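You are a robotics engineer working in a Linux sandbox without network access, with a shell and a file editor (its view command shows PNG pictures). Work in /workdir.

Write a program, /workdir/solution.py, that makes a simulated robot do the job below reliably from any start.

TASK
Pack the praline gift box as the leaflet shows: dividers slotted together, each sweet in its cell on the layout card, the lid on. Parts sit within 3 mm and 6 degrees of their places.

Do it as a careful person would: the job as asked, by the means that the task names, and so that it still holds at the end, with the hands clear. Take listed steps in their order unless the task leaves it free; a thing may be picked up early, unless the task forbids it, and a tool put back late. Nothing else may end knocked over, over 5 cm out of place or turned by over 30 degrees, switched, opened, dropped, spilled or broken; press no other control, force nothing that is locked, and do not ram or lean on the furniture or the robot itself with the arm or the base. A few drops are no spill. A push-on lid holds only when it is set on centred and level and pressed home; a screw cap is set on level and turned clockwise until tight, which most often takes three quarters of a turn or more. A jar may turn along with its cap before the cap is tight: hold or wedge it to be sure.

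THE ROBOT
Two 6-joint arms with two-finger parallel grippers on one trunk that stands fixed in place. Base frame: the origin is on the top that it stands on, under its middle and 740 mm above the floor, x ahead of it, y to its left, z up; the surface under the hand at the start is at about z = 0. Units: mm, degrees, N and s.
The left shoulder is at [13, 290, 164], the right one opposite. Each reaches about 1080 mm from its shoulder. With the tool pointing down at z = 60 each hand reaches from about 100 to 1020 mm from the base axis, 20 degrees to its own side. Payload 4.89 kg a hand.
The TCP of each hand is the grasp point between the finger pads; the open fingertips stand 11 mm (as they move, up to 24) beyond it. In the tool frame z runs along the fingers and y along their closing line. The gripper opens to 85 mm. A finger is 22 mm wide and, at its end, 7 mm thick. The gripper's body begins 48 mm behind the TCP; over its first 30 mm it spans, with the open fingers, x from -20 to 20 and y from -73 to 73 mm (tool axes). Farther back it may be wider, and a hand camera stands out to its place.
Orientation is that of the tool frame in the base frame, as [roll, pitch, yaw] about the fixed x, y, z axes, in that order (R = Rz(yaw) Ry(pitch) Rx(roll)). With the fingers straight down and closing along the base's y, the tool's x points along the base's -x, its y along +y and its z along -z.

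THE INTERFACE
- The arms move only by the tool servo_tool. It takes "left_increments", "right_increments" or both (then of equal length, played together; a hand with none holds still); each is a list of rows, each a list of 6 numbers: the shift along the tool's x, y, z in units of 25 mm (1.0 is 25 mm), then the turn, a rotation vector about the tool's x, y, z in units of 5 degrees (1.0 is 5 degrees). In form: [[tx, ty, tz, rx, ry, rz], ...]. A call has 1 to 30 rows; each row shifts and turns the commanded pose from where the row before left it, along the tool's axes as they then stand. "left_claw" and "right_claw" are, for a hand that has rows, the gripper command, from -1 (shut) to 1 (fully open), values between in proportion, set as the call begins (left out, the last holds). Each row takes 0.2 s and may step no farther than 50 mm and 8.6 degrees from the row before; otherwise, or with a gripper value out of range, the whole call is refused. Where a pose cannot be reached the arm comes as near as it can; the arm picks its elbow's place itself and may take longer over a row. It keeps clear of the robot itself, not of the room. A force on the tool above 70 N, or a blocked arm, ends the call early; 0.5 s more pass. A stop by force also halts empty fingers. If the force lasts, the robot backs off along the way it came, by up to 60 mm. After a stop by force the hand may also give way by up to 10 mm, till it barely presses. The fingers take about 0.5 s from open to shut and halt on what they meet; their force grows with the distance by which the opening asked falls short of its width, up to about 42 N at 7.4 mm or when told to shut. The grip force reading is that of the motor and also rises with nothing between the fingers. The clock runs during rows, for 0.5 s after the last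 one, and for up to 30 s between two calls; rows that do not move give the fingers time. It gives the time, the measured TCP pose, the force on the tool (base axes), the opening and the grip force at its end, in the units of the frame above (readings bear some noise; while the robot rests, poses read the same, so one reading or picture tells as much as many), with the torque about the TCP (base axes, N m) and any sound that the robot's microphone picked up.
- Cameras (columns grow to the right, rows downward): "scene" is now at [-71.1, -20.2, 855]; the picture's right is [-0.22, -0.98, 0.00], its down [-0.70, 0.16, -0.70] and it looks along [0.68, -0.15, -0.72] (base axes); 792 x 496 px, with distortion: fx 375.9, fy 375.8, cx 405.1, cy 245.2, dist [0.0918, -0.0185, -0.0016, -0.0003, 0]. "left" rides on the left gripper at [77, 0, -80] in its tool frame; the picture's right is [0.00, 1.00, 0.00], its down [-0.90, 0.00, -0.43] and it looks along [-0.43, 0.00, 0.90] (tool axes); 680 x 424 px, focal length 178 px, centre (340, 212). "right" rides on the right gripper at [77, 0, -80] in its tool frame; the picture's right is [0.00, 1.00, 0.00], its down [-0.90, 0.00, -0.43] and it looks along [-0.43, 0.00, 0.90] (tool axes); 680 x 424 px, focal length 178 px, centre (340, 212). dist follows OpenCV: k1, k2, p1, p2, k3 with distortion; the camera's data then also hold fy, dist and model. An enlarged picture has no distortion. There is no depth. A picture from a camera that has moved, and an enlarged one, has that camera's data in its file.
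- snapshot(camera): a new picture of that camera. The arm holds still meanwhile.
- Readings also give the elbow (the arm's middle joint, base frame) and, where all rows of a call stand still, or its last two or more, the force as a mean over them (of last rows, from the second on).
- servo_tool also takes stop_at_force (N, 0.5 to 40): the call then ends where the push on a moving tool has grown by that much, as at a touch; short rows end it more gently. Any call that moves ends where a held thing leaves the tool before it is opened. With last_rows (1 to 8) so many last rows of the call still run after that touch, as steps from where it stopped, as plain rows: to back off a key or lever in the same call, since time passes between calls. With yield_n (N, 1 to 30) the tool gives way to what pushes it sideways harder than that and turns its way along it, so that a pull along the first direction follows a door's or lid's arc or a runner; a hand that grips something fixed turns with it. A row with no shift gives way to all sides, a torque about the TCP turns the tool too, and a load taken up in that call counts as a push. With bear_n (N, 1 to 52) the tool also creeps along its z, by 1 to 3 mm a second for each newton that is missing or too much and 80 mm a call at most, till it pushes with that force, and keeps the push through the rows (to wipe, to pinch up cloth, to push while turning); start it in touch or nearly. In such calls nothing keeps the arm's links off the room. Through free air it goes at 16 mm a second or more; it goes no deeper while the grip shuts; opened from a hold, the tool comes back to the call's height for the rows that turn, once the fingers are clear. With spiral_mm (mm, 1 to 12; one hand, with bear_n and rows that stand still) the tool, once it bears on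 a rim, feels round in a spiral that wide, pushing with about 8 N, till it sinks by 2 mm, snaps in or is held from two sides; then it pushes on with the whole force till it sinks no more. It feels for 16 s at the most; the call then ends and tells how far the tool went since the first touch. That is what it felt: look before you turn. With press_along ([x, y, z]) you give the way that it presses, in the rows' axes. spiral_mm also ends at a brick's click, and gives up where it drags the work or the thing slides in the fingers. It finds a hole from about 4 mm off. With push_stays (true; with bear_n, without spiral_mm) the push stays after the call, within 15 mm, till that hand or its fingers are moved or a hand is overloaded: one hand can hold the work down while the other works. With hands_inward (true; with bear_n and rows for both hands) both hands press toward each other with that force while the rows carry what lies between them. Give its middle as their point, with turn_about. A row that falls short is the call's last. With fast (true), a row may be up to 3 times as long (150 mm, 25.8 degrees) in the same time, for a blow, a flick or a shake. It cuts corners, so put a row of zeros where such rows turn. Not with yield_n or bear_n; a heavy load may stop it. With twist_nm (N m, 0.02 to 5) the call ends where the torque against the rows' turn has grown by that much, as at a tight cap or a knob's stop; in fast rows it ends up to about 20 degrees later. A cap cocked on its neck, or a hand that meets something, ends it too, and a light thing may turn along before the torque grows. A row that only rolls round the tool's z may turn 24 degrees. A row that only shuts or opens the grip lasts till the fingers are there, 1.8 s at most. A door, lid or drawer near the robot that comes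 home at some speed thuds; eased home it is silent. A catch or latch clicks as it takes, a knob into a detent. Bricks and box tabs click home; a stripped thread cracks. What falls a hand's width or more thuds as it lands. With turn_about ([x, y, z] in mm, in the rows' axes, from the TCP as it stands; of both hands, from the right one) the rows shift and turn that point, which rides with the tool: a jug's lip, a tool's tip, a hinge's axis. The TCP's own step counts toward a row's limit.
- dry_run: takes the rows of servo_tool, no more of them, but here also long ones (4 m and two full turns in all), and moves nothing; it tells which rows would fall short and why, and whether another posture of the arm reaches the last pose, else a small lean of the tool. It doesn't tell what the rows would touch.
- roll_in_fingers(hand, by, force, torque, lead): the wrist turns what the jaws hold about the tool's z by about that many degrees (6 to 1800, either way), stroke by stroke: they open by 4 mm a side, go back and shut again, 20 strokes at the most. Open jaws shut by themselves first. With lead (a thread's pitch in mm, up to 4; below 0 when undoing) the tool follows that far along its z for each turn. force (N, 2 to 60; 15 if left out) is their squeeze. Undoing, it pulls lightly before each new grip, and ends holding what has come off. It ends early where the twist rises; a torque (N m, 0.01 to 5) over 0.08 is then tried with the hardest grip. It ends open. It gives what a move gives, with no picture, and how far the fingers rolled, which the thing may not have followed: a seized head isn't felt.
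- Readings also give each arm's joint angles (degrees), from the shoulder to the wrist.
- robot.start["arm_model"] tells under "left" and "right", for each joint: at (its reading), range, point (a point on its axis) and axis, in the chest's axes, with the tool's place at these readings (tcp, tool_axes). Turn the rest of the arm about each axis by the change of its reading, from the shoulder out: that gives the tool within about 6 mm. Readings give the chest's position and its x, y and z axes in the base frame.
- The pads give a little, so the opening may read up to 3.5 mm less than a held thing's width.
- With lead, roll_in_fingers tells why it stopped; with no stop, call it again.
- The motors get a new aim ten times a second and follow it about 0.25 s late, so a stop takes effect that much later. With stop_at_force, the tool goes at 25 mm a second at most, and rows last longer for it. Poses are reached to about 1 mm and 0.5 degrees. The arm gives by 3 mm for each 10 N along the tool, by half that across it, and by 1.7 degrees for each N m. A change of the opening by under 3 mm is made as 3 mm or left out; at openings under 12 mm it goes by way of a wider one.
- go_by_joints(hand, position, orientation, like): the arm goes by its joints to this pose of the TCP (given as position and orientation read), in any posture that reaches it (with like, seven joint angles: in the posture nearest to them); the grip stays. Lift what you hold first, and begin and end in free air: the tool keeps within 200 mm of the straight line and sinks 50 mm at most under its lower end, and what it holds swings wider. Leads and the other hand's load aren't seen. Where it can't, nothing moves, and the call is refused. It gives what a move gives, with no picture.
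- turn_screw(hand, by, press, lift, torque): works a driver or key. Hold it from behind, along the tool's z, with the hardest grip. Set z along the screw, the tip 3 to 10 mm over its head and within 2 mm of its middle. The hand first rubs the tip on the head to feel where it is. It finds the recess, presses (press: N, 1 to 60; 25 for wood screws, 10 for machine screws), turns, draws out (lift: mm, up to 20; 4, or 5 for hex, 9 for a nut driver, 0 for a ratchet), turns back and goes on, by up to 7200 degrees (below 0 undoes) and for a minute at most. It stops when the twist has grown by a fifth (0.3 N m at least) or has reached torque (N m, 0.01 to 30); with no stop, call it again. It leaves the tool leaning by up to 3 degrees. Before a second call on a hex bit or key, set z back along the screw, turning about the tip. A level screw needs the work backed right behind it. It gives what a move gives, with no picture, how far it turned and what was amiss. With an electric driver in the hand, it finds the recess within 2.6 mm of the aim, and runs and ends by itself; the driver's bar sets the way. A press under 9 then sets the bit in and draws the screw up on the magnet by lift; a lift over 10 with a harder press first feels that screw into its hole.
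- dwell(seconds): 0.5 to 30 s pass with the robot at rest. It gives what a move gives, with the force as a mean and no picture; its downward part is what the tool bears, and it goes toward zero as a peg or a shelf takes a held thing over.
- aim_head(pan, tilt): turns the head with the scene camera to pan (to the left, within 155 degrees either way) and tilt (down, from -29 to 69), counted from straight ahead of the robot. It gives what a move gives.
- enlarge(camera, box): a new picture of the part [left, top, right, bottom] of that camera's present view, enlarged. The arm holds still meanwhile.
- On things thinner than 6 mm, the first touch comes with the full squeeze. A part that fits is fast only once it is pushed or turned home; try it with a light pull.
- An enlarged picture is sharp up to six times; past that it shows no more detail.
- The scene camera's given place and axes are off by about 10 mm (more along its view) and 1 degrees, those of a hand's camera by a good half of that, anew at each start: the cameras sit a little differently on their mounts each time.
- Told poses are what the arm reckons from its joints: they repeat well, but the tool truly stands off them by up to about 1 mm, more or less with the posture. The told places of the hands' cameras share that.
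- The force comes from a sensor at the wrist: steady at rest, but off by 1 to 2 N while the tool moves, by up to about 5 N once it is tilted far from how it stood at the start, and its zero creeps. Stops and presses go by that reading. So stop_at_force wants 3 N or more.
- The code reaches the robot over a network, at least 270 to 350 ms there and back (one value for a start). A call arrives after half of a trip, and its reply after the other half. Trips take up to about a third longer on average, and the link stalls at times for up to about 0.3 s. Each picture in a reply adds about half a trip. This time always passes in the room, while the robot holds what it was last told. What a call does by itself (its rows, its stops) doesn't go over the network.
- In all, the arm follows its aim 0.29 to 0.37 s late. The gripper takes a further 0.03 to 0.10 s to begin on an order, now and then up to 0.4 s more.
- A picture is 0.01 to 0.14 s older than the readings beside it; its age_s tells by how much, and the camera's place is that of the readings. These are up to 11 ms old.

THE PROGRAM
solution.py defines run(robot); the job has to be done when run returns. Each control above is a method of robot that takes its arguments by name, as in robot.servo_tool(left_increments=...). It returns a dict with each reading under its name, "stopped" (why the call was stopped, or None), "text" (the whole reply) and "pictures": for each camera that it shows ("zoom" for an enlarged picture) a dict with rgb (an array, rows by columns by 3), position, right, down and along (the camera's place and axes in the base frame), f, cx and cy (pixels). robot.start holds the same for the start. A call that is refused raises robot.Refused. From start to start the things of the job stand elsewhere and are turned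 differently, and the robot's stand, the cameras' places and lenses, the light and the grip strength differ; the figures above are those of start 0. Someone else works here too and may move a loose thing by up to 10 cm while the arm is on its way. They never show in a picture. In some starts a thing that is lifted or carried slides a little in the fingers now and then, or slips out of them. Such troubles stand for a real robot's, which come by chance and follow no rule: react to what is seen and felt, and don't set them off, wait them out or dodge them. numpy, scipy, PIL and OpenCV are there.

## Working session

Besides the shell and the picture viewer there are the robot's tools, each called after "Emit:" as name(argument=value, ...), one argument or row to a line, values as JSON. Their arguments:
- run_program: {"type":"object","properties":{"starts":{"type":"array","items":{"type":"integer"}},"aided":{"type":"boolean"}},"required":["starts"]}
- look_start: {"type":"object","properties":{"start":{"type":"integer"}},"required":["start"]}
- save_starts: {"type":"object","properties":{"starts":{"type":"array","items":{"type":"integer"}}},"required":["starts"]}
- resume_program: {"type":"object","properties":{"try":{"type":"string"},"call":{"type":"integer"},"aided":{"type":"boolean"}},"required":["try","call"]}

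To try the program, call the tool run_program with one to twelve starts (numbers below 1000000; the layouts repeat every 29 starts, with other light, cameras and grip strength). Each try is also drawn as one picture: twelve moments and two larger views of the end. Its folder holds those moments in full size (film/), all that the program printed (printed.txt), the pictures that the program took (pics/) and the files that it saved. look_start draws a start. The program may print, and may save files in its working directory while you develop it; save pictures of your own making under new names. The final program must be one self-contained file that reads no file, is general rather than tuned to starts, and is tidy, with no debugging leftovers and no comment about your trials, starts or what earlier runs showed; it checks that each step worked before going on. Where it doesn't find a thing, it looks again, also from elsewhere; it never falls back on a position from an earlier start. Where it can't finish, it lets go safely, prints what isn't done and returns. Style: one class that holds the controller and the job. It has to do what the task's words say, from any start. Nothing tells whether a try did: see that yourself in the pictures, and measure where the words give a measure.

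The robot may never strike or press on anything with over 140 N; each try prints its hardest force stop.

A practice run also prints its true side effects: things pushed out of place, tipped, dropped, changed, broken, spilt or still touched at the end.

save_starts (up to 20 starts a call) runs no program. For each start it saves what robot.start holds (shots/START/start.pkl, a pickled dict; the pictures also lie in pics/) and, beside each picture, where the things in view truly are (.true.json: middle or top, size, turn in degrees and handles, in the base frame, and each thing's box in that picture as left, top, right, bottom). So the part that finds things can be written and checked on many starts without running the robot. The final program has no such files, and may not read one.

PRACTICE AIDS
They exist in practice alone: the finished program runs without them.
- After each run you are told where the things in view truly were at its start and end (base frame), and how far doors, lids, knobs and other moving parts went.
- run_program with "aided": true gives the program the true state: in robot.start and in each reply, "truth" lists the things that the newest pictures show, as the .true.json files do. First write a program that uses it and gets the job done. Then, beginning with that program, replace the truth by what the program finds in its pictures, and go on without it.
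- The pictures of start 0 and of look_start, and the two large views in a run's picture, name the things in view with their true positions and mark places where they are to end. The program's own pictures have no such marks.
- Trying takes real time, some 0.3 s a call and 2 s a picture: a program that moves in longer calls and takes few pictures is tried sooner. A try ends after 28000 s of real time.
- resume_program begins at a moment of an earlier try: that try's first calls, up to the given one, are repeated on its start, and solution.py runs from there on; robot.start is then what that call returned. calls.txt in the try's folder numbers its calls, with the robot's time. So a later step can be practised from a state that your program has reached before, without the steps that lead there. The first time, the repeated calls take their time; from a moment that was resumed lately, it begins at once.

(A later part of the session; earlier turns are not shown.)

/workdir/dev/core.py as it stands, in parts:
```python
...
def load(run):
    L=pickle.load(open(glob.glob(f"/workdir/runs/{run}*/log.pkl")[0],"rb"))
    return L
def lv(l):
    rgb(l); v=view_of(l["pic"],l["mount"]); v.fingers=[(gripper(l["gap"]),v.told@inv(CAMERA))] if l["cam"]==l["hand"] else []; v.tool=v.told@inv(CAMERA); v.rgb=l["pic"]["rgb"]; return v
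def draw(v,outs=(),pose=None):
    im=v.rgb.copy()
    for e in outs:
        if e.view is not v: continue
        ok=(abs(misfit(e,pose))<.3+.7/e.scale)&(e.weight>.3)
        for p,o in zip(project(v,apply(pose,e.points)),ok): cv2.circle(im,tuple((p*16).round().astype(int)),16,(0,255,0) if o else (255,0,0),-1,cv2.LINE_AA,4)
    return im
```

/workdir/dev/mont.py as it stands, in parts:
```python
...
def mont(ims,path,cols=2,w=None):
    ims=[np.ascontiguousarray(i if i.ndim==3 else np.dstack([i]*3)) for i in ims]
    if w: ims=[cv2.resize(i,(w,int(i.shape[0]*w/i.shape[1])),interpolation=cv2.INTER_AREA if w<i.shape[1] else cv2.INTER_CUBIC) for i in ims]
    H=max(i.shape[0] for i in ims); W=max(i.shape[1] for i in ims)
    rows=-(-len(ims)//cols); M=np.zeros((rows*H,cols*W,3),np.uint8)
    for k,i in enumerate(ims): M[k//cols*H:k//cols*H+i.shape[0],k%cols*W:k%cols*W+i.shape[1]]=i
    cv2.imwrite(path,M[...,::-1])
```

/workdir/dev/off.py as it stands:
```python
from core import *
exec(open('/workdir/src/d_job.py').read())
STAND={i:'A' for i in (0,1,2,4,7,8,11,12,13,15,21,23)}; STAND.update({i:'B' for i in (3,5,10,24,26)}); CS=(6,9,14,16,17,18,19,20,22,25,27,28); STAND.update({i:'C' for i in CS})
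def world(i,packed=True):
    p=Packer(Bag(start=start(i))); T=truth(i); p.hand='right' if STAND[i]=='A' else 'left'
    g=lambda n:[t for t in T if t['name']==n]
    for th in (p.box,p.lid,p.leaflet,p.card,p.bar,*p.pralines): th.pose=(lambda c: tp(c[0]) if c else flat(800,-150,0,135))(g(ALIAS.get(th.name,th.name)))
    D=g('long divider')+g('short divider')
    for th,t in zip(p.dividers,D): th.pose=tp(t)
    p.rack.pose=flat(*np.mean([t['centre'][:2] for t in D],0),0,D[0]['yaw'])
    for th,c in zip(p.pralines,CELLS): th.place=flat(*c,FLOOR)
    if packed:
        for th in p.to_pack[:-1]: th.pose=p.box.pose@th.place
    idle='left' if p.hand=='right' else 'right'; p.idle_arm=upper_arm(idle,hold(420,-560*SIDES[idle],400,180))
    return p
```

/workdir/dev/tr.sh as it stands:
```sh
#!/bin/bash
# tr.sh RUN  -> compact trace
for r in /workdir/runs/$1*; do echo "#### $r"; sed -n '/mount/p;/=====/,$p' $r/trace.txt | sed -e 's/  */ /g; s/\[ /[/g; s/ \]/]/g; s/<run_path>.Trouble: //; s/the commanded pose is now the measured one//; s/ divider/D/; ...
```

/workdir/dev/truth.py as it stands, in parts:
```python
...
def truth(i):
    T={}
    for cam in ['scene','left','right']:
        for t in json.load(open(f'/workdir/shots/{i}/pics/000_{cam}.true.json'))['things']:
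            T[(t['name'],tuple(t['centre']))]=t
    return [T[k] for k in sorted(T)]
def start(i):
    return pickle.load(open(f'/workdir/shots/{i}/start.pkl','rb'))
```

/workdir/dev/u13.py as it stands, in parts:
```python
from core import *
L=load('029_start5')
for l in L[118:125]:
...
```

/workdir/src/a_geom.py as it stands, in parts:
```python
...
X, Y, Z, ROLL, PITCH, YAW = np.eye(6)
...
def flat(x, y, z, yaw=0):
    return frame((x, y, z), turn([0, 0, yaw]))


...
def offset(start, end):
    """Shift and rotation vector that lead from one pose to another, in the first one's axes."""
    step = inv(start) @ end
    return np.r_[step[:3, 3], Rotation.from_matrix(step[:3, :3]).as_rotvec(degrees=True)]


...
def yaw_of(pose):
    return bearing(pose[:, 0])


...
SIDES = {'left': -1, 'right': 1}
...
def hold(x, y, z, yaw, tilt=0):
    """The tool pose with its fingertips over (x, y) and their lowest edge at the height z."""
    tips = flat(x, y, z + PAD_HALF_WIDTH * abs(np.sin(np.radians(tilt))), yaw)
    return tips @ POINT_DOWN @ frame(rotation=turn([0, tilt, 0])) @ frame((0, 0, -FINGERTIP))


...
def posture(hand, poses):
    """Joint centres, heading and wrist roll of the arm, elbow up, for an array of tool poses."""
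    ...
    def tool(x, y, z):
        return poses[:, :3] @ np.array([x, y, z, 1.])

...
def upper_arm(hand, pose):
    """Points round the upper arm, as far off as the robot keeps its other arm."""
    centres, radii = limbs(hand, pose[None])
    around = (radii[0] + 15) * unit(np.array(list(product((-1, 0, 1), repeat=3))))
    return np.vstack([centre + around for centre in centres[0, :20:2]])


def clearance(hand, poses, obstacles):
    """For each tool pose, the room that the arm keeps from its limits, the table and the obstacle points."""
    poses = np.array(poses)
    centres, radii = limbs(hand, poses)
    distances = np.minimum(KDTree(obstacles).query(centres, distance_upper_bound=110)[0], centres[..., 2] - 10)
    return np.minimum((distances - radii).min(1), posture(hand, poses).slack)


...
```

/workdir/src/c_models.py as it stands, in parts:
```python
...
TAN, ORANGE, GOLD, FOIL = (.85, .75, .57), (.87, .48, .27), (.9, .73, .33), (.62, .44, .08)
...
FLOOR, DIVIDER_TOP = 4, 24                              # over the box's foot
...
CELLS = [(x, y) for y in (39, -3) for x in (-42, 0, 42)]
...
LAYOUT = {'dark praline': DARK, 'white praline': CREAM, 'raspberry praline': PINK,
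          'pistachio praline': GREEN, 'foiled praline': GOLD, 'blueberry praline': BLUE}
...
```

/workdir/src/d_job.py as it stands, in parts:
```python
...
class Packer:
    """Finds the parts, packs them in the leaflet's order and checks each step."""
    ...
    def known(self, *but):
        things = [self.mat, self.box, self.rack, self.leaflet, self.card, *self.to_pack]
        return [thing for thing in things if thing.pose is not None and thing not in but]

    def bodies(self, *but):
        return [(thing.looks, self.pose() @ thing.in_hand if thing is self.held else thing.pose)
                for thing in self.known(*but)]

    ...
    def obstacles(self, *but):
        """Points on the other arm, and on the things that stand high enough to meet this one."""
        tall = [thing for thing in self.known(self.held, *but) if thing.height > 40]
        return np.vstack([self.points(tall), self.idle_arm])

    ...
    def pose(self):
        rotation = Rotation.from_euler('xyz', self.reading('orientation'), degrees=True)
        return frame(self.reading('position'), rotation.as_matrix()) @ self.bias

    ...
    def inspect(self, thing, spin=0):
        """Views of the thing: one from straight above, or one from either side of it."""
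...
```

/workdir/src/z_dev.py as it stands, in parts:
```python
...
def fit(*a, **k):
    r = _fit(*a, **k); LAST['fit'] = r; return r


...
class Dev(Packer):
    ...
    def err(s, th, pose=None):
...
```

```bash
cd /workdir/dev && cat >> off.py <<'EOF'
def restore(run,k):
    """Packer as at picture #k of a run."""
    L=load(run); l=L[k-1]; i=int(run.split('start')[1])%29
    p=Packer(Bag(start=start(i))); p.hand=l['hand']; p.mount=l['mount']; p.table=l['table']; pool=[p.mat,p.box,p.rack,p.leaflet,p.card,*p.to_pack]
    for n,P in l['poses']:
        th=[t for t in pool if t.name==n and t.pose is None][0]; th.pose=P
    for th,c in zip([[q for q in p.pralines if q.name==n][0] for n in LAYOUT],CELLS): th.place=flat(*c,FLOOR)
    idle='left' if p.hand=='right' else 'right'; p.idle_arm=upper_arm(idle,hold(420,-560*SIDES[idle],400,180))
    v=lv(l); p.aim=v.tool; p.pose=lambda: p.aim; p.state={p.hand+'_finger_gap':l['gap']}
    p.cur=[t for t in p.to_pack if t.name==l['cur']]; p.cur=p.cur[0] if p.cur else None
    if l['held'] is not None: p.held=p.cur; p.held.in_hand=l['held']
    return p,v,L
EOF
cat > u19.py <<'EOF'
from off import *
p,v,L=restore('033_start27',88); print(p.aim[:3,3],yaw_of(p.aim),p.aim[:3,2],clearance('left',[p.aim],p.obstacles()),posture('left',p.aim[None]).roll)
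th=[t for t in p.pralines if 'pist' in t.name][0]; p.move=lambda poses,gap=None: print('move',len(poses),poses[-1][:3,3])
w=p.way_to
def way(g):
    r=w(g); c=clearance('left',r.poses,p.obstacles()); k=c.argmin(); way.n+=1
    if way.n<4: print(g[:3,3],round(yaw_of(g)),'room',c.round(), posture('left',np.array(r.poses)).slack.round())
    return r
way.n=0; p.way_to=way; p.look=lambda *a:None
try: p.inspect(th)
except Trouble as t: print(t,way.n)
ims=[]
for run,k in (('033_start25',137),('033_start20',141)):
    p,v,L=restore(run,k)
    for spans in (None,(3,3,2)):
        r=fit([v],p.box.parts,p.box.pose,np.array([X,Y,YAW]),spans,p.bodies(p.box),TAN); print(r.support,offset(p.box.pose,r.pose)); ims.append(draw(v,r.outlines,r.pose))
L=load('033_start9'); ims+=[rgb(L[116]),rgb(L[117])]
mont(ims,'/workdir/dev/a.png',2)
EOF
python3 u19.py
```

```text
[776.39 374.68 113.61] -150.08364343674756 [ 0.01  0.   -1.  ] [96.] [-22.83]
there is no clear place to look from 0
0.8067987831523672 [-0.02 -0.07  0.    0.    0.    0.33]
0.8325663467115194 [-2.93 -0.09  0.    0.    0.    0.32]
0.802365453394411 [ 0.   -0.11  0.    0.    0.    0.1 ]
0.8042386569854719 [-2.97 -0.11  0.    0.    0.    0.09]
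```

View /workdir/dev/a.png

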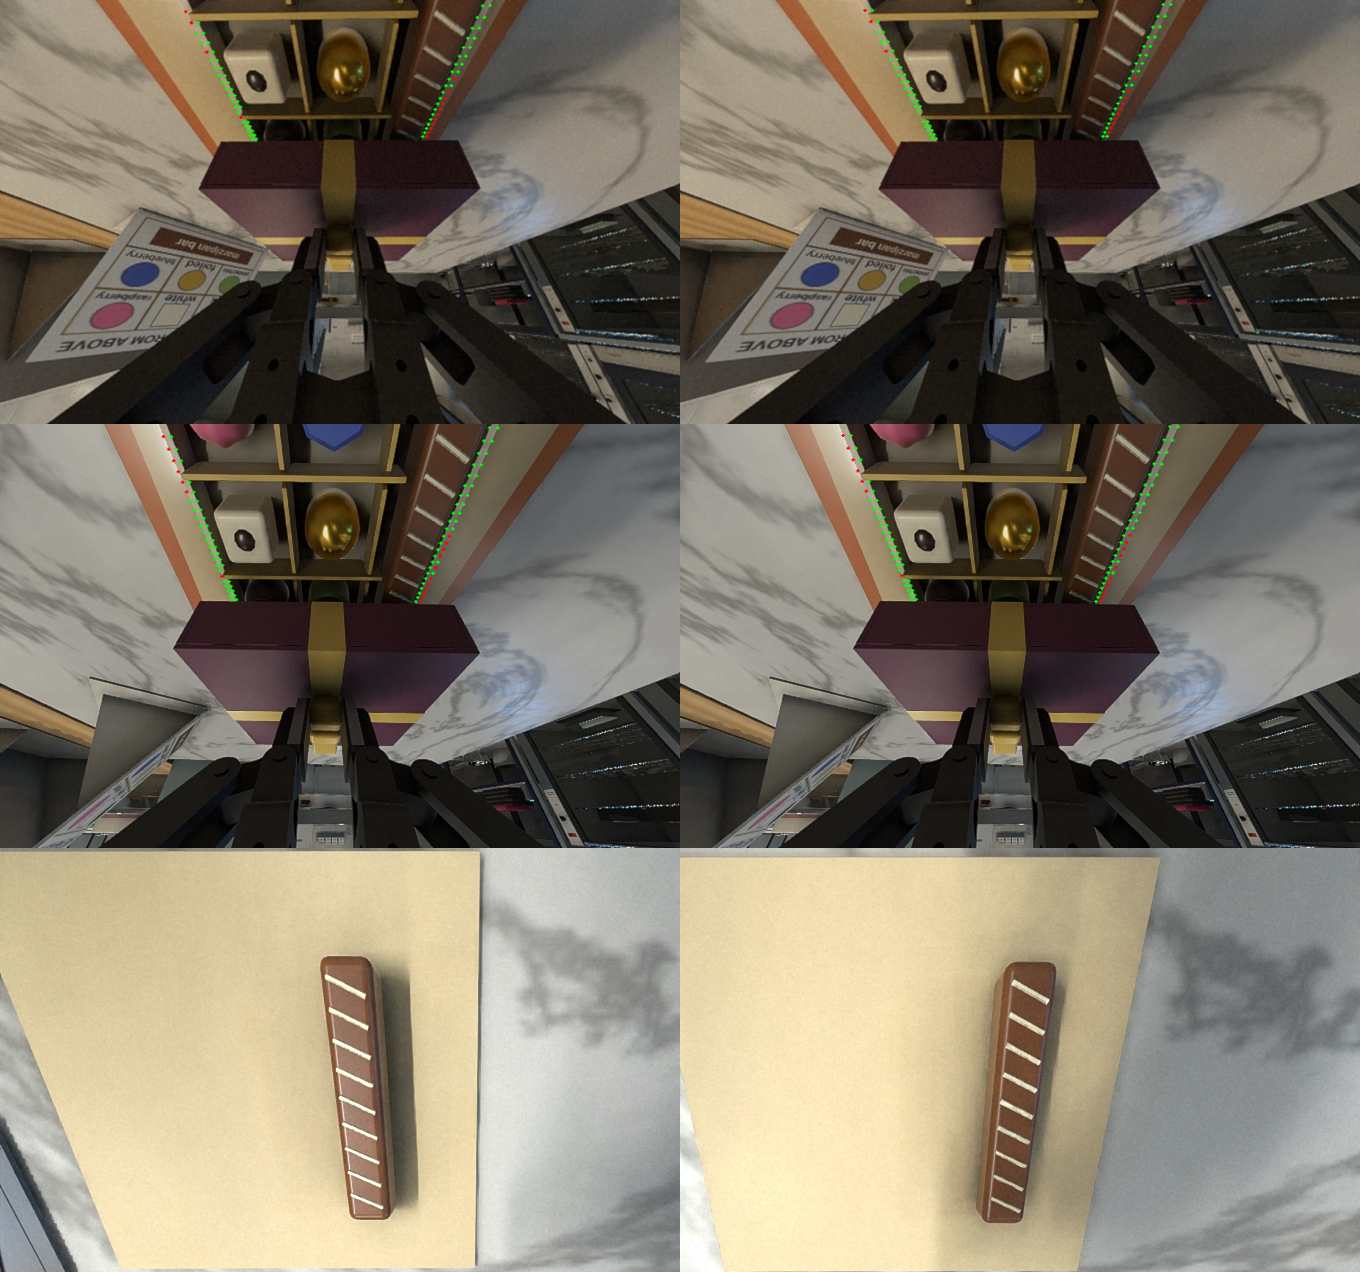

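```bash
cd /workdir/dev && cat > u20.py <<'EOF'
from off import *
p,v,L=restore('033_start27',88); T=truth(27)
for th in p.known(): print(th.name, th.pose[:3,3].round(), round(yaw_of(th.pose)), err(th,th.pose,T) if th.name not in('mat','rack') else '')
EOF
python3 u20.py | head -5; python3 u20.py | grep -E "pist|lid|bar"; grep -E "leaflet|card" ../runs/033_start27/trace.txt | cut -c1-170;  grep -hE "recog (leaflet|layout)" ../runs/0{29,33}*/trace.txt | sed 's/.*recog//; s/  */ /g' | sort | tr '\n' ';'
```

```text
mat [743. 390.   1.] 135 
box [740. 374.   3.] 132 [ 0.6  -0.32  0.6   0.    0.   -0.22]
rack [893. 241.   1.] 136 
leaflet [533. 418.   1.] 137 [ 1.4   0.91  0.6   0.    0.   -0.03]
layout card [836.   1.   1.] 124 [-3.02  1.48  0.6   0.    0.   -0.67]
pistachio praline [1220.  -37.    4.] 0 [-788.41 -478.07    0.6    -0.     -0.      0.  ]
marzipan bar [615. 608.   4.] 134 [1.66 4.32 0.6  0.   0.   1.79]
lid [1004.   55.    1.] 172 [ 2.99 -2.26  0.6   0.    0.    0.34]
[14 #7] spot leaflet 0.85 err [ 1.7  7.9  0.  -0.4]; 0.61 err [ -0.4  43.3   0.  175. ]
[15 #8]   recog leaflet 0.85 err [ 1.7  7.9  0.  -0. ]
[15 #8] spot layout card 0.92 err [-11.    6.3   0.    0.4]; 0.91 err [-13.9   5.9   0.   -0.7]
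[16 #9]   recog layout card 0.93 err [-12.1   5.8   0.   -0.1]
[30 #16] spot leaflet 0.83 err [ 1.4  0.9  0.6 -0. ]; 0.60 err [ -0.4  39.3   0.6 174.4]
[31 #17]   recog leaflet 0.83 err [ 1.4  0.9  0.6 -0. ]
[31 #17] spot layout card 0.91 err [-1.5 -0.   0.6 -0.7]; 0.87 err [-9.6  2.6  0.6 -2.3]
[32 #18]   recog layout card 0.94 err [-3.   1.5  0.6 -0.7]
 layout card 0.41 err [ 362.6 -434.7 1.7 22.8]; layout card 0.43 err [ 170.2 -254.9 0. -97.6]; layout card 0.46 err [ 120.7 -224.2 0. -139.3]; layout card 0.46 err [ 366.1 -429.3 1.7 25.1]; layout card 0.54 err [ 124.3 -231.1 0. -139.9]; layout card 0.54 err [ 355.7 -394.7 1. 8.2]; layout card 0.57 err [ 218. -383.5 1. -16.1]; layout card 0.58 err [-3.8 -7.2 0. 2.1]; layout card 0.59 err [-3.5 -7.6 0. 2.7]; layout card 0.60 err [-5.1 -5.8 0. 1. ]; layout card 0.62 err [-4.4 1. -1.1 0.4]; layout card 0.62 err [-5.8 1.3 -1.1 -0.1]; layout card 0.62 err [-6.2 1.6 -1.1 -0.1]; layout card 0.65 err [ 5.4 -8.5 0. -0.9]; layout card 0.65 err [-7.1 0.9 0. -1. ]; layout card 0.70 err [-18.9 1.2 0. -2.5]; layout card 0.73 err [-0.6 0.3 0. -0.3]; layout card 0.77 err [-9.8 -2.5 0.1 0.2]; layout card 0.81 err [-8.5 5.7 0. -0.1]; layout card 0.83 err [6.5 2.8 0. 0.2]; layout card 0.84 err [-15.8 -1.4 0. -0.9]; layout card 0.90 err [-3. 0.8 -1.1 -0.1]; layout card 0.91 err [-3.3 -4.5 0. 0.5]; layout card 0.91 err [-8.3 4.3 1. -1.4]; layout card 0.91 err [-9.1 7.7 1.7 -1.9]; layout card 0.92 err [ 1.1 4.4 0. -1.6]; layout card 0.92 err [-23. 4.4 0. -0.1]; layout card 0.92 err [-8. 0.6 -1.1 -0.1]; layout card 0.92 err [-8.5 -0.7 0.9 -1. ]; layout card 0.93 err [-12.1 5.8 0. -0.1]; layout card 0.93 err [-4.1 1.6 -0.8 -0.1]; layout card 0.94 err [-3. 1.5 0.6 -0.7]; layout card 0.94 err [-4.6 2.2 -0.4 -0.2]; layout card 0.94 err [-9.6 7.1 0.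 0.9]; leaflet 0.37 err [128.2 13.9 0. 172.1]; leaflet 0.51 err [137.5 37.4 0.9 170.5]; leaflet 0.51 err [137.7 38.5 0.9 170.6]; leaflet 0.52 err [138.8 35.1 0. 170.1]; leaflet 0.54 err [-491.3 -127.6 0. -17.5]; leaflet 0.57 err [-16.9 2.2 0. -1. ]; leaflet 0.57 err [-448.9 -147.3 -1.1 -7.5]; leaflet 0.58 err [-15.5 3.8 0. -0.4]; leaflet 0.58 err [-376.2 -229.9 0.9 2. ]; leaflet 0.59 err [-1. 1.5 -1.1 -1. ]; leaflet 0.59 err [-2.3 0.1 -0.8 -0.7]; leaflet 0.60 err [ -0.8 44.6 0. 174.7]; leaflet 0.60 err [ 0.2 45.3 0. 174.7]; leaflet 0.61 err [-1. 1.6 -1.1 -0.6]; leaflet 0.61 err [-486.7 -127.3 -0.8 -26.3]; leaflet 0.62 err [-486.4 -128.2 -0.8 -26. ]; leaflet 0.65 err [ 8.6 15.9 0. -1.6]; leaflet 0.68 err [ 2.8 0.6 0. -0.6]; leaflet 0.70 err [-3.1 1.1 -0.4 -0.7]; leaflet 0.73 err [-2.5 3. -1.1 -0.6]; leaflet 0.74 err [-0.1 4.9 0. -2. ]; leaflet 0.74 err [-15.2 4.2 0. -1.4]; leaflet 0.75 err [-0.9 2.6 1.7 -1.6]; leaflet 0.76 err [-1.5 0.5 -0.8 -0. ]; leaflet 0.78 err [-1.7 3. 0.9 -0.9]; leaflet 0.80 err [ 2.4 -0.2 0. -1. ]; leaflet 0.80 err [-2. 4.1 0.1 -1.9]; leaflet 0.80 err [-2.1 1. 1. -1. ]; leaflet 0.81 err [-0.2 10.9 0. 1. ]; leaflet 0.81 err [-6. 0. 0. 0.1]; leaflet 0.83 err [ 1.4 0.9 0.6 -0. ]; leaflet 0.83 err [ 1.5 6.6 -1.1 -2.3]; leaflet 0.83 err [ 6.6 -1.1 0. -3. ]; leaflet 0.84 err [ 2.4 1.3 0. -0.6]; leaflet 0.85 err [ 1.7 7.9 0. -0. ]; leaflet 0.85 err [ 3.7 0.1 0. -3.2]; leaflet 0.86 err [-0.9 -7.5 0. -1. ];
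```

```bash
cd /workdir && dev/tr.sh 033_start20 150 | sed -n '/STOP/,$p' | cut -c1-150 | grep -v "spot gift\|spot box" | head -30; dev/tr.sh 033_start20 150 | tail -5; dev/tr.sh 033_start25 150 | sed -n '/STOP/,$p' | head -14; dev/tr.sh 033_start25 150 | sed -n '/=====/,/IN PLACE/p' | head -24
```

```text
[433 #160] STOP stopped in row 14 (left hand): the held thing left the tool; 
[433 #160] LET GO stopped in row 14 (left hand): the held thing left the tool; 
[439 #162] recog lid 0.51 err [79. -38.8 -11.9 87.8]
[441 #163] spot lid 0.89 err [-3. 2.3 -11.9 -0.]; 0.87 err [-1. 2.3 -11.9 90.]
[442 #164] recog lid 0.89 err [-3. 2.3 -11.9 -0.]
[446 #166] recog lid 0.87 err [-1.2 -2.7 -11.9 -0.6]
[446 #166] m lid 2 True 0.72 moved [-0. 3.4 12.4 0.3] err [-1.2 0.7 0.5 -0.3] slant 0.4
[446 #166] grip lid [0. 0. 60.] lean 0 room 40
[446 #166] grip lid [0. 0. 60.] lean 0 room 40
[448 #167] m lid 1 True 0.67 moved [0.2 -0.2 0. 0.1] err [-1. 0.6 0.5 -0.2] 
[452 #167] lower 20.4 -> 20.7 [0.3, 0.3, 0.7]
[453 #167] gap 0 -> 19.9 28.1
[456 #168] m box 1 False 0.36 moved [-2.3 0. 0. -0.2] err [-21.3 1.2 0.1 -0.2] 
[458 #169] m box 1 False 0.15 moved [7.6 0. 0. -0.2] err [-11.3 1.2 0.1 -0.2] 
[461 #171] recog box 0.44 err [-133.6 -77.8 0.1 -49.5]
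[462 #172] recog box 0.36 err [9.4 -129.2 0.1 -77.5]
[463 #173] recog box 0.37 err [-119.3 -84.8 0.1 -68.1]
[466 #175] recog box 0.40 err [21.6 119.1 0.1 -121.2]
[467 #176] recog box 0.42 err [22. 119.2 0.1 -121.6]
[468 #177] recog box 0.38 err [27.6 122.3 0.1 -22.7]
[471 #179] recog box 0.39 err [19. -123.1 0.1 -3.6]
[472 #180] recog box 0.27 err [192.3 -42.1 0.1 1.5]
[477 #183] recog box 0.44 err [117.8 87.6 0.1 38.9]
[478 #184] recog box 0.36 err [145.8 63.8 0.1 -18.]
[479 #185] recog box 0.33 err [177.2 108.2 0.1 -64.7]
[482 #187] recog box 0.35 err [-131.5 152. 0.1 -23.1]
[483 #188] recog box 0.44 err [-105.6 124. 0.1 36.3]
[484 #189] recog box 0.49 err [-115.7 144.5 0.1 -41.]
[487 #191] recog box 0.32 err [7.4 -151.4 0.1 23.6]
[492 #194] recog box 0.34 err [393.7 -23.1 0.1 29.5]
[494 #196] recog box 0.34 err [394.2 -22.9 0.1 28.7]
[497 #197] spot box 0.20 err [-371.9 -45.4 0.1 -91.9]; 0.19 err [-361.7 -1.3 0.1 -117.4]
[497 #197] LET GO could not find the box
[498 #197] STOP stopped in row 9 (left hand): the arm was blocked (upper arm on something outside); 
[499 #197] lower 25 -> 26.2 [0.1, 0.7, 0.3]
[570 #193] STOP stopped in row 13 (left hand): the held thing left the tool; 
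[570 #193] LET GO stopped in row 13 (left hand): the held thing left the tool; 
[576 #195] recog lid 0.66 err [22.3 -2.4 -10.3 26.4]
[578 #196] spot lid 0.88 err [-1.7 0.7 -10.3 89.7]; 0.86 err [-3.6 1. -10.3 0.9]
[579 #197] recog lid 0.86 err [-1.7 0.7 -10.3 -89.7]
[583 #199] recog lid 0.89 err [0.8 -1.4 -10.3 -88.5]
[583 #199] m lid 2 False 0.11 moved [-3. -1.2 5. -1.1] err [-0.5 1.6 -5.4 -89.5] slant 6.6
[585 #200] spot lid 0.90 err [-1.2 -0.4 -10.3 -89.7]; 0.86 err [-1.7 0.7 -10.3 0.9]
[586 #201] recog lid 0.89 err [-1.2 -0.4 -10.3 -89.7]
[590 #203] recog lid 0.89 err [0.7 0.6 -10.3 -88.5]
[590 #203] m lid 2 False 0.08 moved [-0.9 -2.7 4.3 -1.2] err [-2. 1.4 -6.1 -89.7] slant 5.5
[592 #204] spot lid 0.90 err [-1.4 -0.9 -10.3 -89.7]; 0.85 err [-1.3 0.6 -10.3 1.5]
[593 #205] recog lid 0.90 err [-1.4 -0.9 -10.3 -89.1]
[598 #207] recog lid 0.91 err [0.5 0.2 -10.3 -89.1]
[67 #46] ===== longD
[71 #48] recog longD 0.61 err [0.3 0.7 1.7 -0.]
[71 #48] m longD 2 True 0.90 moved [-0.4 -0.3 0.2 -0.] err [-0.1 0.4 1.9 -0.] slant 0.1
[71 #48] grip longD [0. 0. 34.] lean 0 room 52
[73 #49] m longD 1 True 0.84 moved [0.5 0.6 0. 0.] err [0.4 0.9 1.9 -0.] 
[75 #49] lower 16.3 -> 16.8 [-0.2, 0.3, 0.0]
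[76 #49] gap 0 -> 2.1 15.4
[79 #50] m box 1 True 0.93 moved [0.1 0.1 0. 0.] err [-0.4 0.7 1.7 0.5] 
[79 #50] inhand 2.1 15.1 0.49 slid [-0. -0.4 -0. 0. -0. 0.] err [0.7 0.7 1.7 0.3]
[79 #50] set_down off [0. -0.2 23. 0. 0.1 -0.1]
[80 #50] lower 26.0 -> 12.3 [0.4, 0.4, 0.1]
[83 #51] m box 1 True 0.93 moved [-0.4 -0.2 0. 0.1] err [-0.7 0.5 1.7 -0.5] 
[83 #51] inhand 2.1 15.0 0.55 slid [-0. 0. 0. -0. 0. -0.] err [0.6 1.2 2.8 0.3] TILT 1
[86 #52] m box 1 True 0.94 moved [0.1 -0. 0. -0.] err [-0.6 0.5 1.7 -0.5] 
[86 #52] inhand 2.1 15.3 0.43 slid [0. -0. 0. 0. -0. -0.] err [0.2 0.5 3.1 0.4] TILT 1
[86 #52] set_down off [-0.1 -0.2 23.4 -0.4 -0.2 -0.1]
[87 #52] lower 26.4 -> 12.1 [-0.1, 0.6, -0.4]
[90 #53] m box 1 True 0.93 moved [-0.2 0. 0. 0.] err [-0.8 0.6 1.7 -0.5] 
[90 #53] inhand 2.1 15.2 0.43 slid [0. 0. 0. -0. -0. -0.] err [0.8 0.4 3.5 -0.1] TILT 2
[95 #54] m box 1 True 0.94 moved [-0.1 0.2 0. 0.] err [-0.9 0.8 1.7 -0.5] 
[95 #54] inhand 2.1 15.0 0.43 slid [-0. 0. -0. -0. -0. 0.] err [-0. 1. 3.4 -0.3] TILT 1
[95 #54] set_down off [-0.2 0. 23.7 -0.1 0.1 0.2]
[96 #54] lower 26.7 -> 24.2 [0.5, 0.8, 1.0]
[102 #56] m box 1 True 0.90 moved [-0.9 -0.2 0. 0.1] err [-0.4 0.5 1.7 -0.4] 
```

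View /workdir/runs/033_start20/film.png

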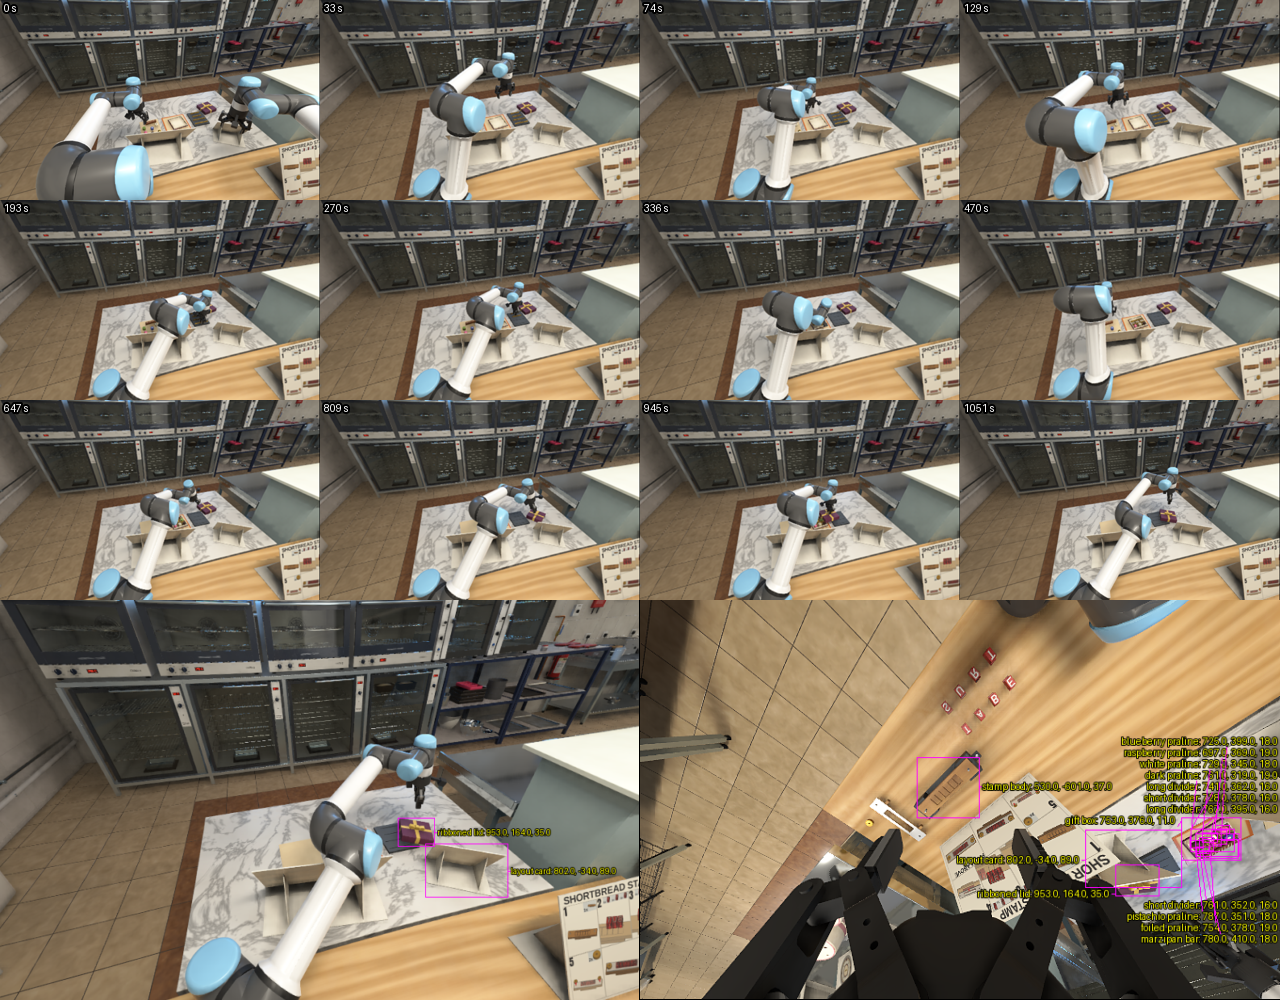

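```bash
cd /workdir/dev
sed -i 's/^def restore(run,k):/def restore(run,k,L=None):/; s/    L=load(run); l=L\[k-1\]/    L=L or load(run); l=L[k-1]/' off.py
cat > u21.py <<'EOF'
from off import *
import re
for run in ('029_start0','029_start1','029_start2','029_start5','033_start9','033_start25','033_start27','033_start20'):
    L=load(run); T=open(glob.glob(f'/workdir/runs/{run}/trace.txt')[0]).read()
    jam={int(m[0]):float(m[1])-float(m[2]) for m in re.findall(r'#(\d+)\] lower (2\d\.\d) -> ([\d.]+)',T)}
    o=[]
    for k,l in enumerate(L,1):
        if 'divider' not in l['cur'] or l['tag'] not in('pick','align') or (l['tag']=='align' and k not in jam): continue
        p,v,_=restore(run,k,L)
        if l['tag']=='pick':
            th=min([d for d in p.dividers if d.name==l['cur']],key=lambda d:norm(d.pose[:3,3]-v.tool[:3,3])); cur=th; n=p.dividers.index(th)
        else:
            th=p.box; p.held=p.dividers[n]; p.held.in_hand=l['held']
        a=fit([v],th.parts,th.pose,np.array([X,Y,YAW]),None,p.bodies(th),th.ground); b=fit([v],th.parts,a.pose,np.array([X,Y,YAW,Z]),None,p.bodies(th),th.ground)
        d=(b.pose-a.pose)[:3,3]; dx=d@v.tool[:3,0]
        o.append(f"\n  {l['cur'][:5]} pick dx {dx:.1f} dz {d[2]:.1f} |" if l['tag']=='pick' else f"box dx {dx:.1f} dz {d[2]:.1f} {'JAM%.0f'%(jam[k]-3) if jam[k]>5 else 'ok'};")
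    print(run,' '.join(o))
EOF
python3 u21.py
```

```text
029_start0 
  long  pick dx 9.7 dz 23.4 | box dx -0.0 dz -0.2 ok; 
  long  pick dx 3.1 dz 7.9 | box dx 0.0 dz 0.2 ok; 
  short pick dx 0.1 dz 0.3 | box dx 0.0 dz 0.1 ok; 
  short pick dx 0.1 dz 0.2 | box dx 0.0 dz 0.2 JAM7; box dx 0.0 dz 0.1 JAM7; box dx -0.0 dz -0.1 JAM7; box dx 0.0 dz 0.2 ok;
029_start1 
  long  pick dx 0.8 dz 1.8 | box dx 0.0 dz 0.1 ok; 
  long  pick dx 0.5 dz 1.1 | box dx -0.0 dz -0.0 ok; 
  short pick dx 0.1 dz 0.3 | box dx 0.0 dz 0.0 JAM13; box dx -0.0 dz -0.2 ok; 
  short pick dx -0.1 dz -0.1 | 
  short pick dx 0.1 dz 0.2 | box dx 0.0 dz 0.1 ok;
029_start2 
  long  pick dx 0.8 dz 1.4 | box dx 0.0 dz 0.3 ok; 
  long  pick dx 0.2 dz 0.3 | box dx -0.0 dz -0.0 ok; 
  short pick dx -0.0 dz -0.0 | box dx 0.0 dz 0.2 JAM6; box dx 0.0 dz 0.1 JAM6; box dx 0.0 dz 0.2 ok; 
  short pick dx -0.1 dz -0.3 | box dx -0.0 dz -0.1 ok;
029_start5 
  long  pick dx -0.1 dz -0.2 | box dx 0.0 dz 0.0 ok; 
  long  pick dx 0.3 dz 0.4 | box dx 0.0 dz 0.1 ok; 
  short pick dx -0.0 dz -0.1 | box dx 0.0 dz 0.1 JAM6; box dx 0.0 dz 0.0 ok; 
  short pick dx -0.0 dz -0.1 | box dx 0.0 dz 0.1 ok;
033_start9 
  long  pick dx 1.5 dz 3.8 | box dx -0.0 dz -0.1 ok; 
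  long  pick dx 0.9 dz 2.0 | box dx 0.0 dz 0.1 ok; 
  short pick dx -0.1 dz -0.1 | box dx -0.1 dz -0.3 JAM7; box dx -0.1 dz -0.3 ok; 
  short pick dx -0.0 dz -0.0 | box dx -0.1 dz -0.3 JAM5;
033_start25 
  long  pick dx 0.3 dz 2.2 | box dx -0.0 dz -0.0 JAM11; box dx 0.0 dz 0.2 JAM11; box dx 0.0 dz 0.2 ok; 
  long  pick dx -0.2 dz -0.3 | box dx -0.0 dz -0.1 ok; 
  short pick dx -0.0 dz -0.0 | box dx 0.0 dz 0.1 ok; 
  short pick dx 0.0 dz 0.1 | box dx -0.1 dz -0.4 ok;
033_start27 
  long  pick dx -0.7 dz -1.1 | box dx 0.0 dz -0.5 ok; 
  long  pick dx 0.0 dz 0.0 | box dx -0.0 dz -0.1 ok; 
  short pick dx -0.3 dz -0.6 | box dx -0.1 dz -0.2 JAM3; 
  short pick dx -0.1 dz -0.2 | box dx -0.0 dz -0.0 ok;
033_start20 
  long  pick dx 0.9 dz 2.2 | box dx 0.0 dz 0.1 ok; 
  long  pick dx 0.5 dz 1.1 | box dx -0.0 dz -0.0 ok; 
  short pick dx 0.3 dz 0.4 | box dx -0.1 dz -0.2 ok; 
  short pick dx 0.7 dz 1.0 | box dx 0.0 dz 0.0 ok;
```

```bash
cd /workdir && wc -l src/*.py && cat build.sh
```

```text
  191 src/a_geom.py
  331 src/b_vision.py
  163 src/c_models.py
  607 src/d_job.py
   97 src/z_dev.py
 1389 total
#!/bin/bash
cd /workdir
cat src/a_geom.py src/b_vision.py src/c_models.py src/d_job.py > solution.py
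[ "$1" = dev ] && cat src/z_dev.py >> solution.py
[ -n "$2" ] && cat $2 >> solution.py
python3 -c "import ast;ast.parse(open('solution.py').read())" && wc -l solution.py
```

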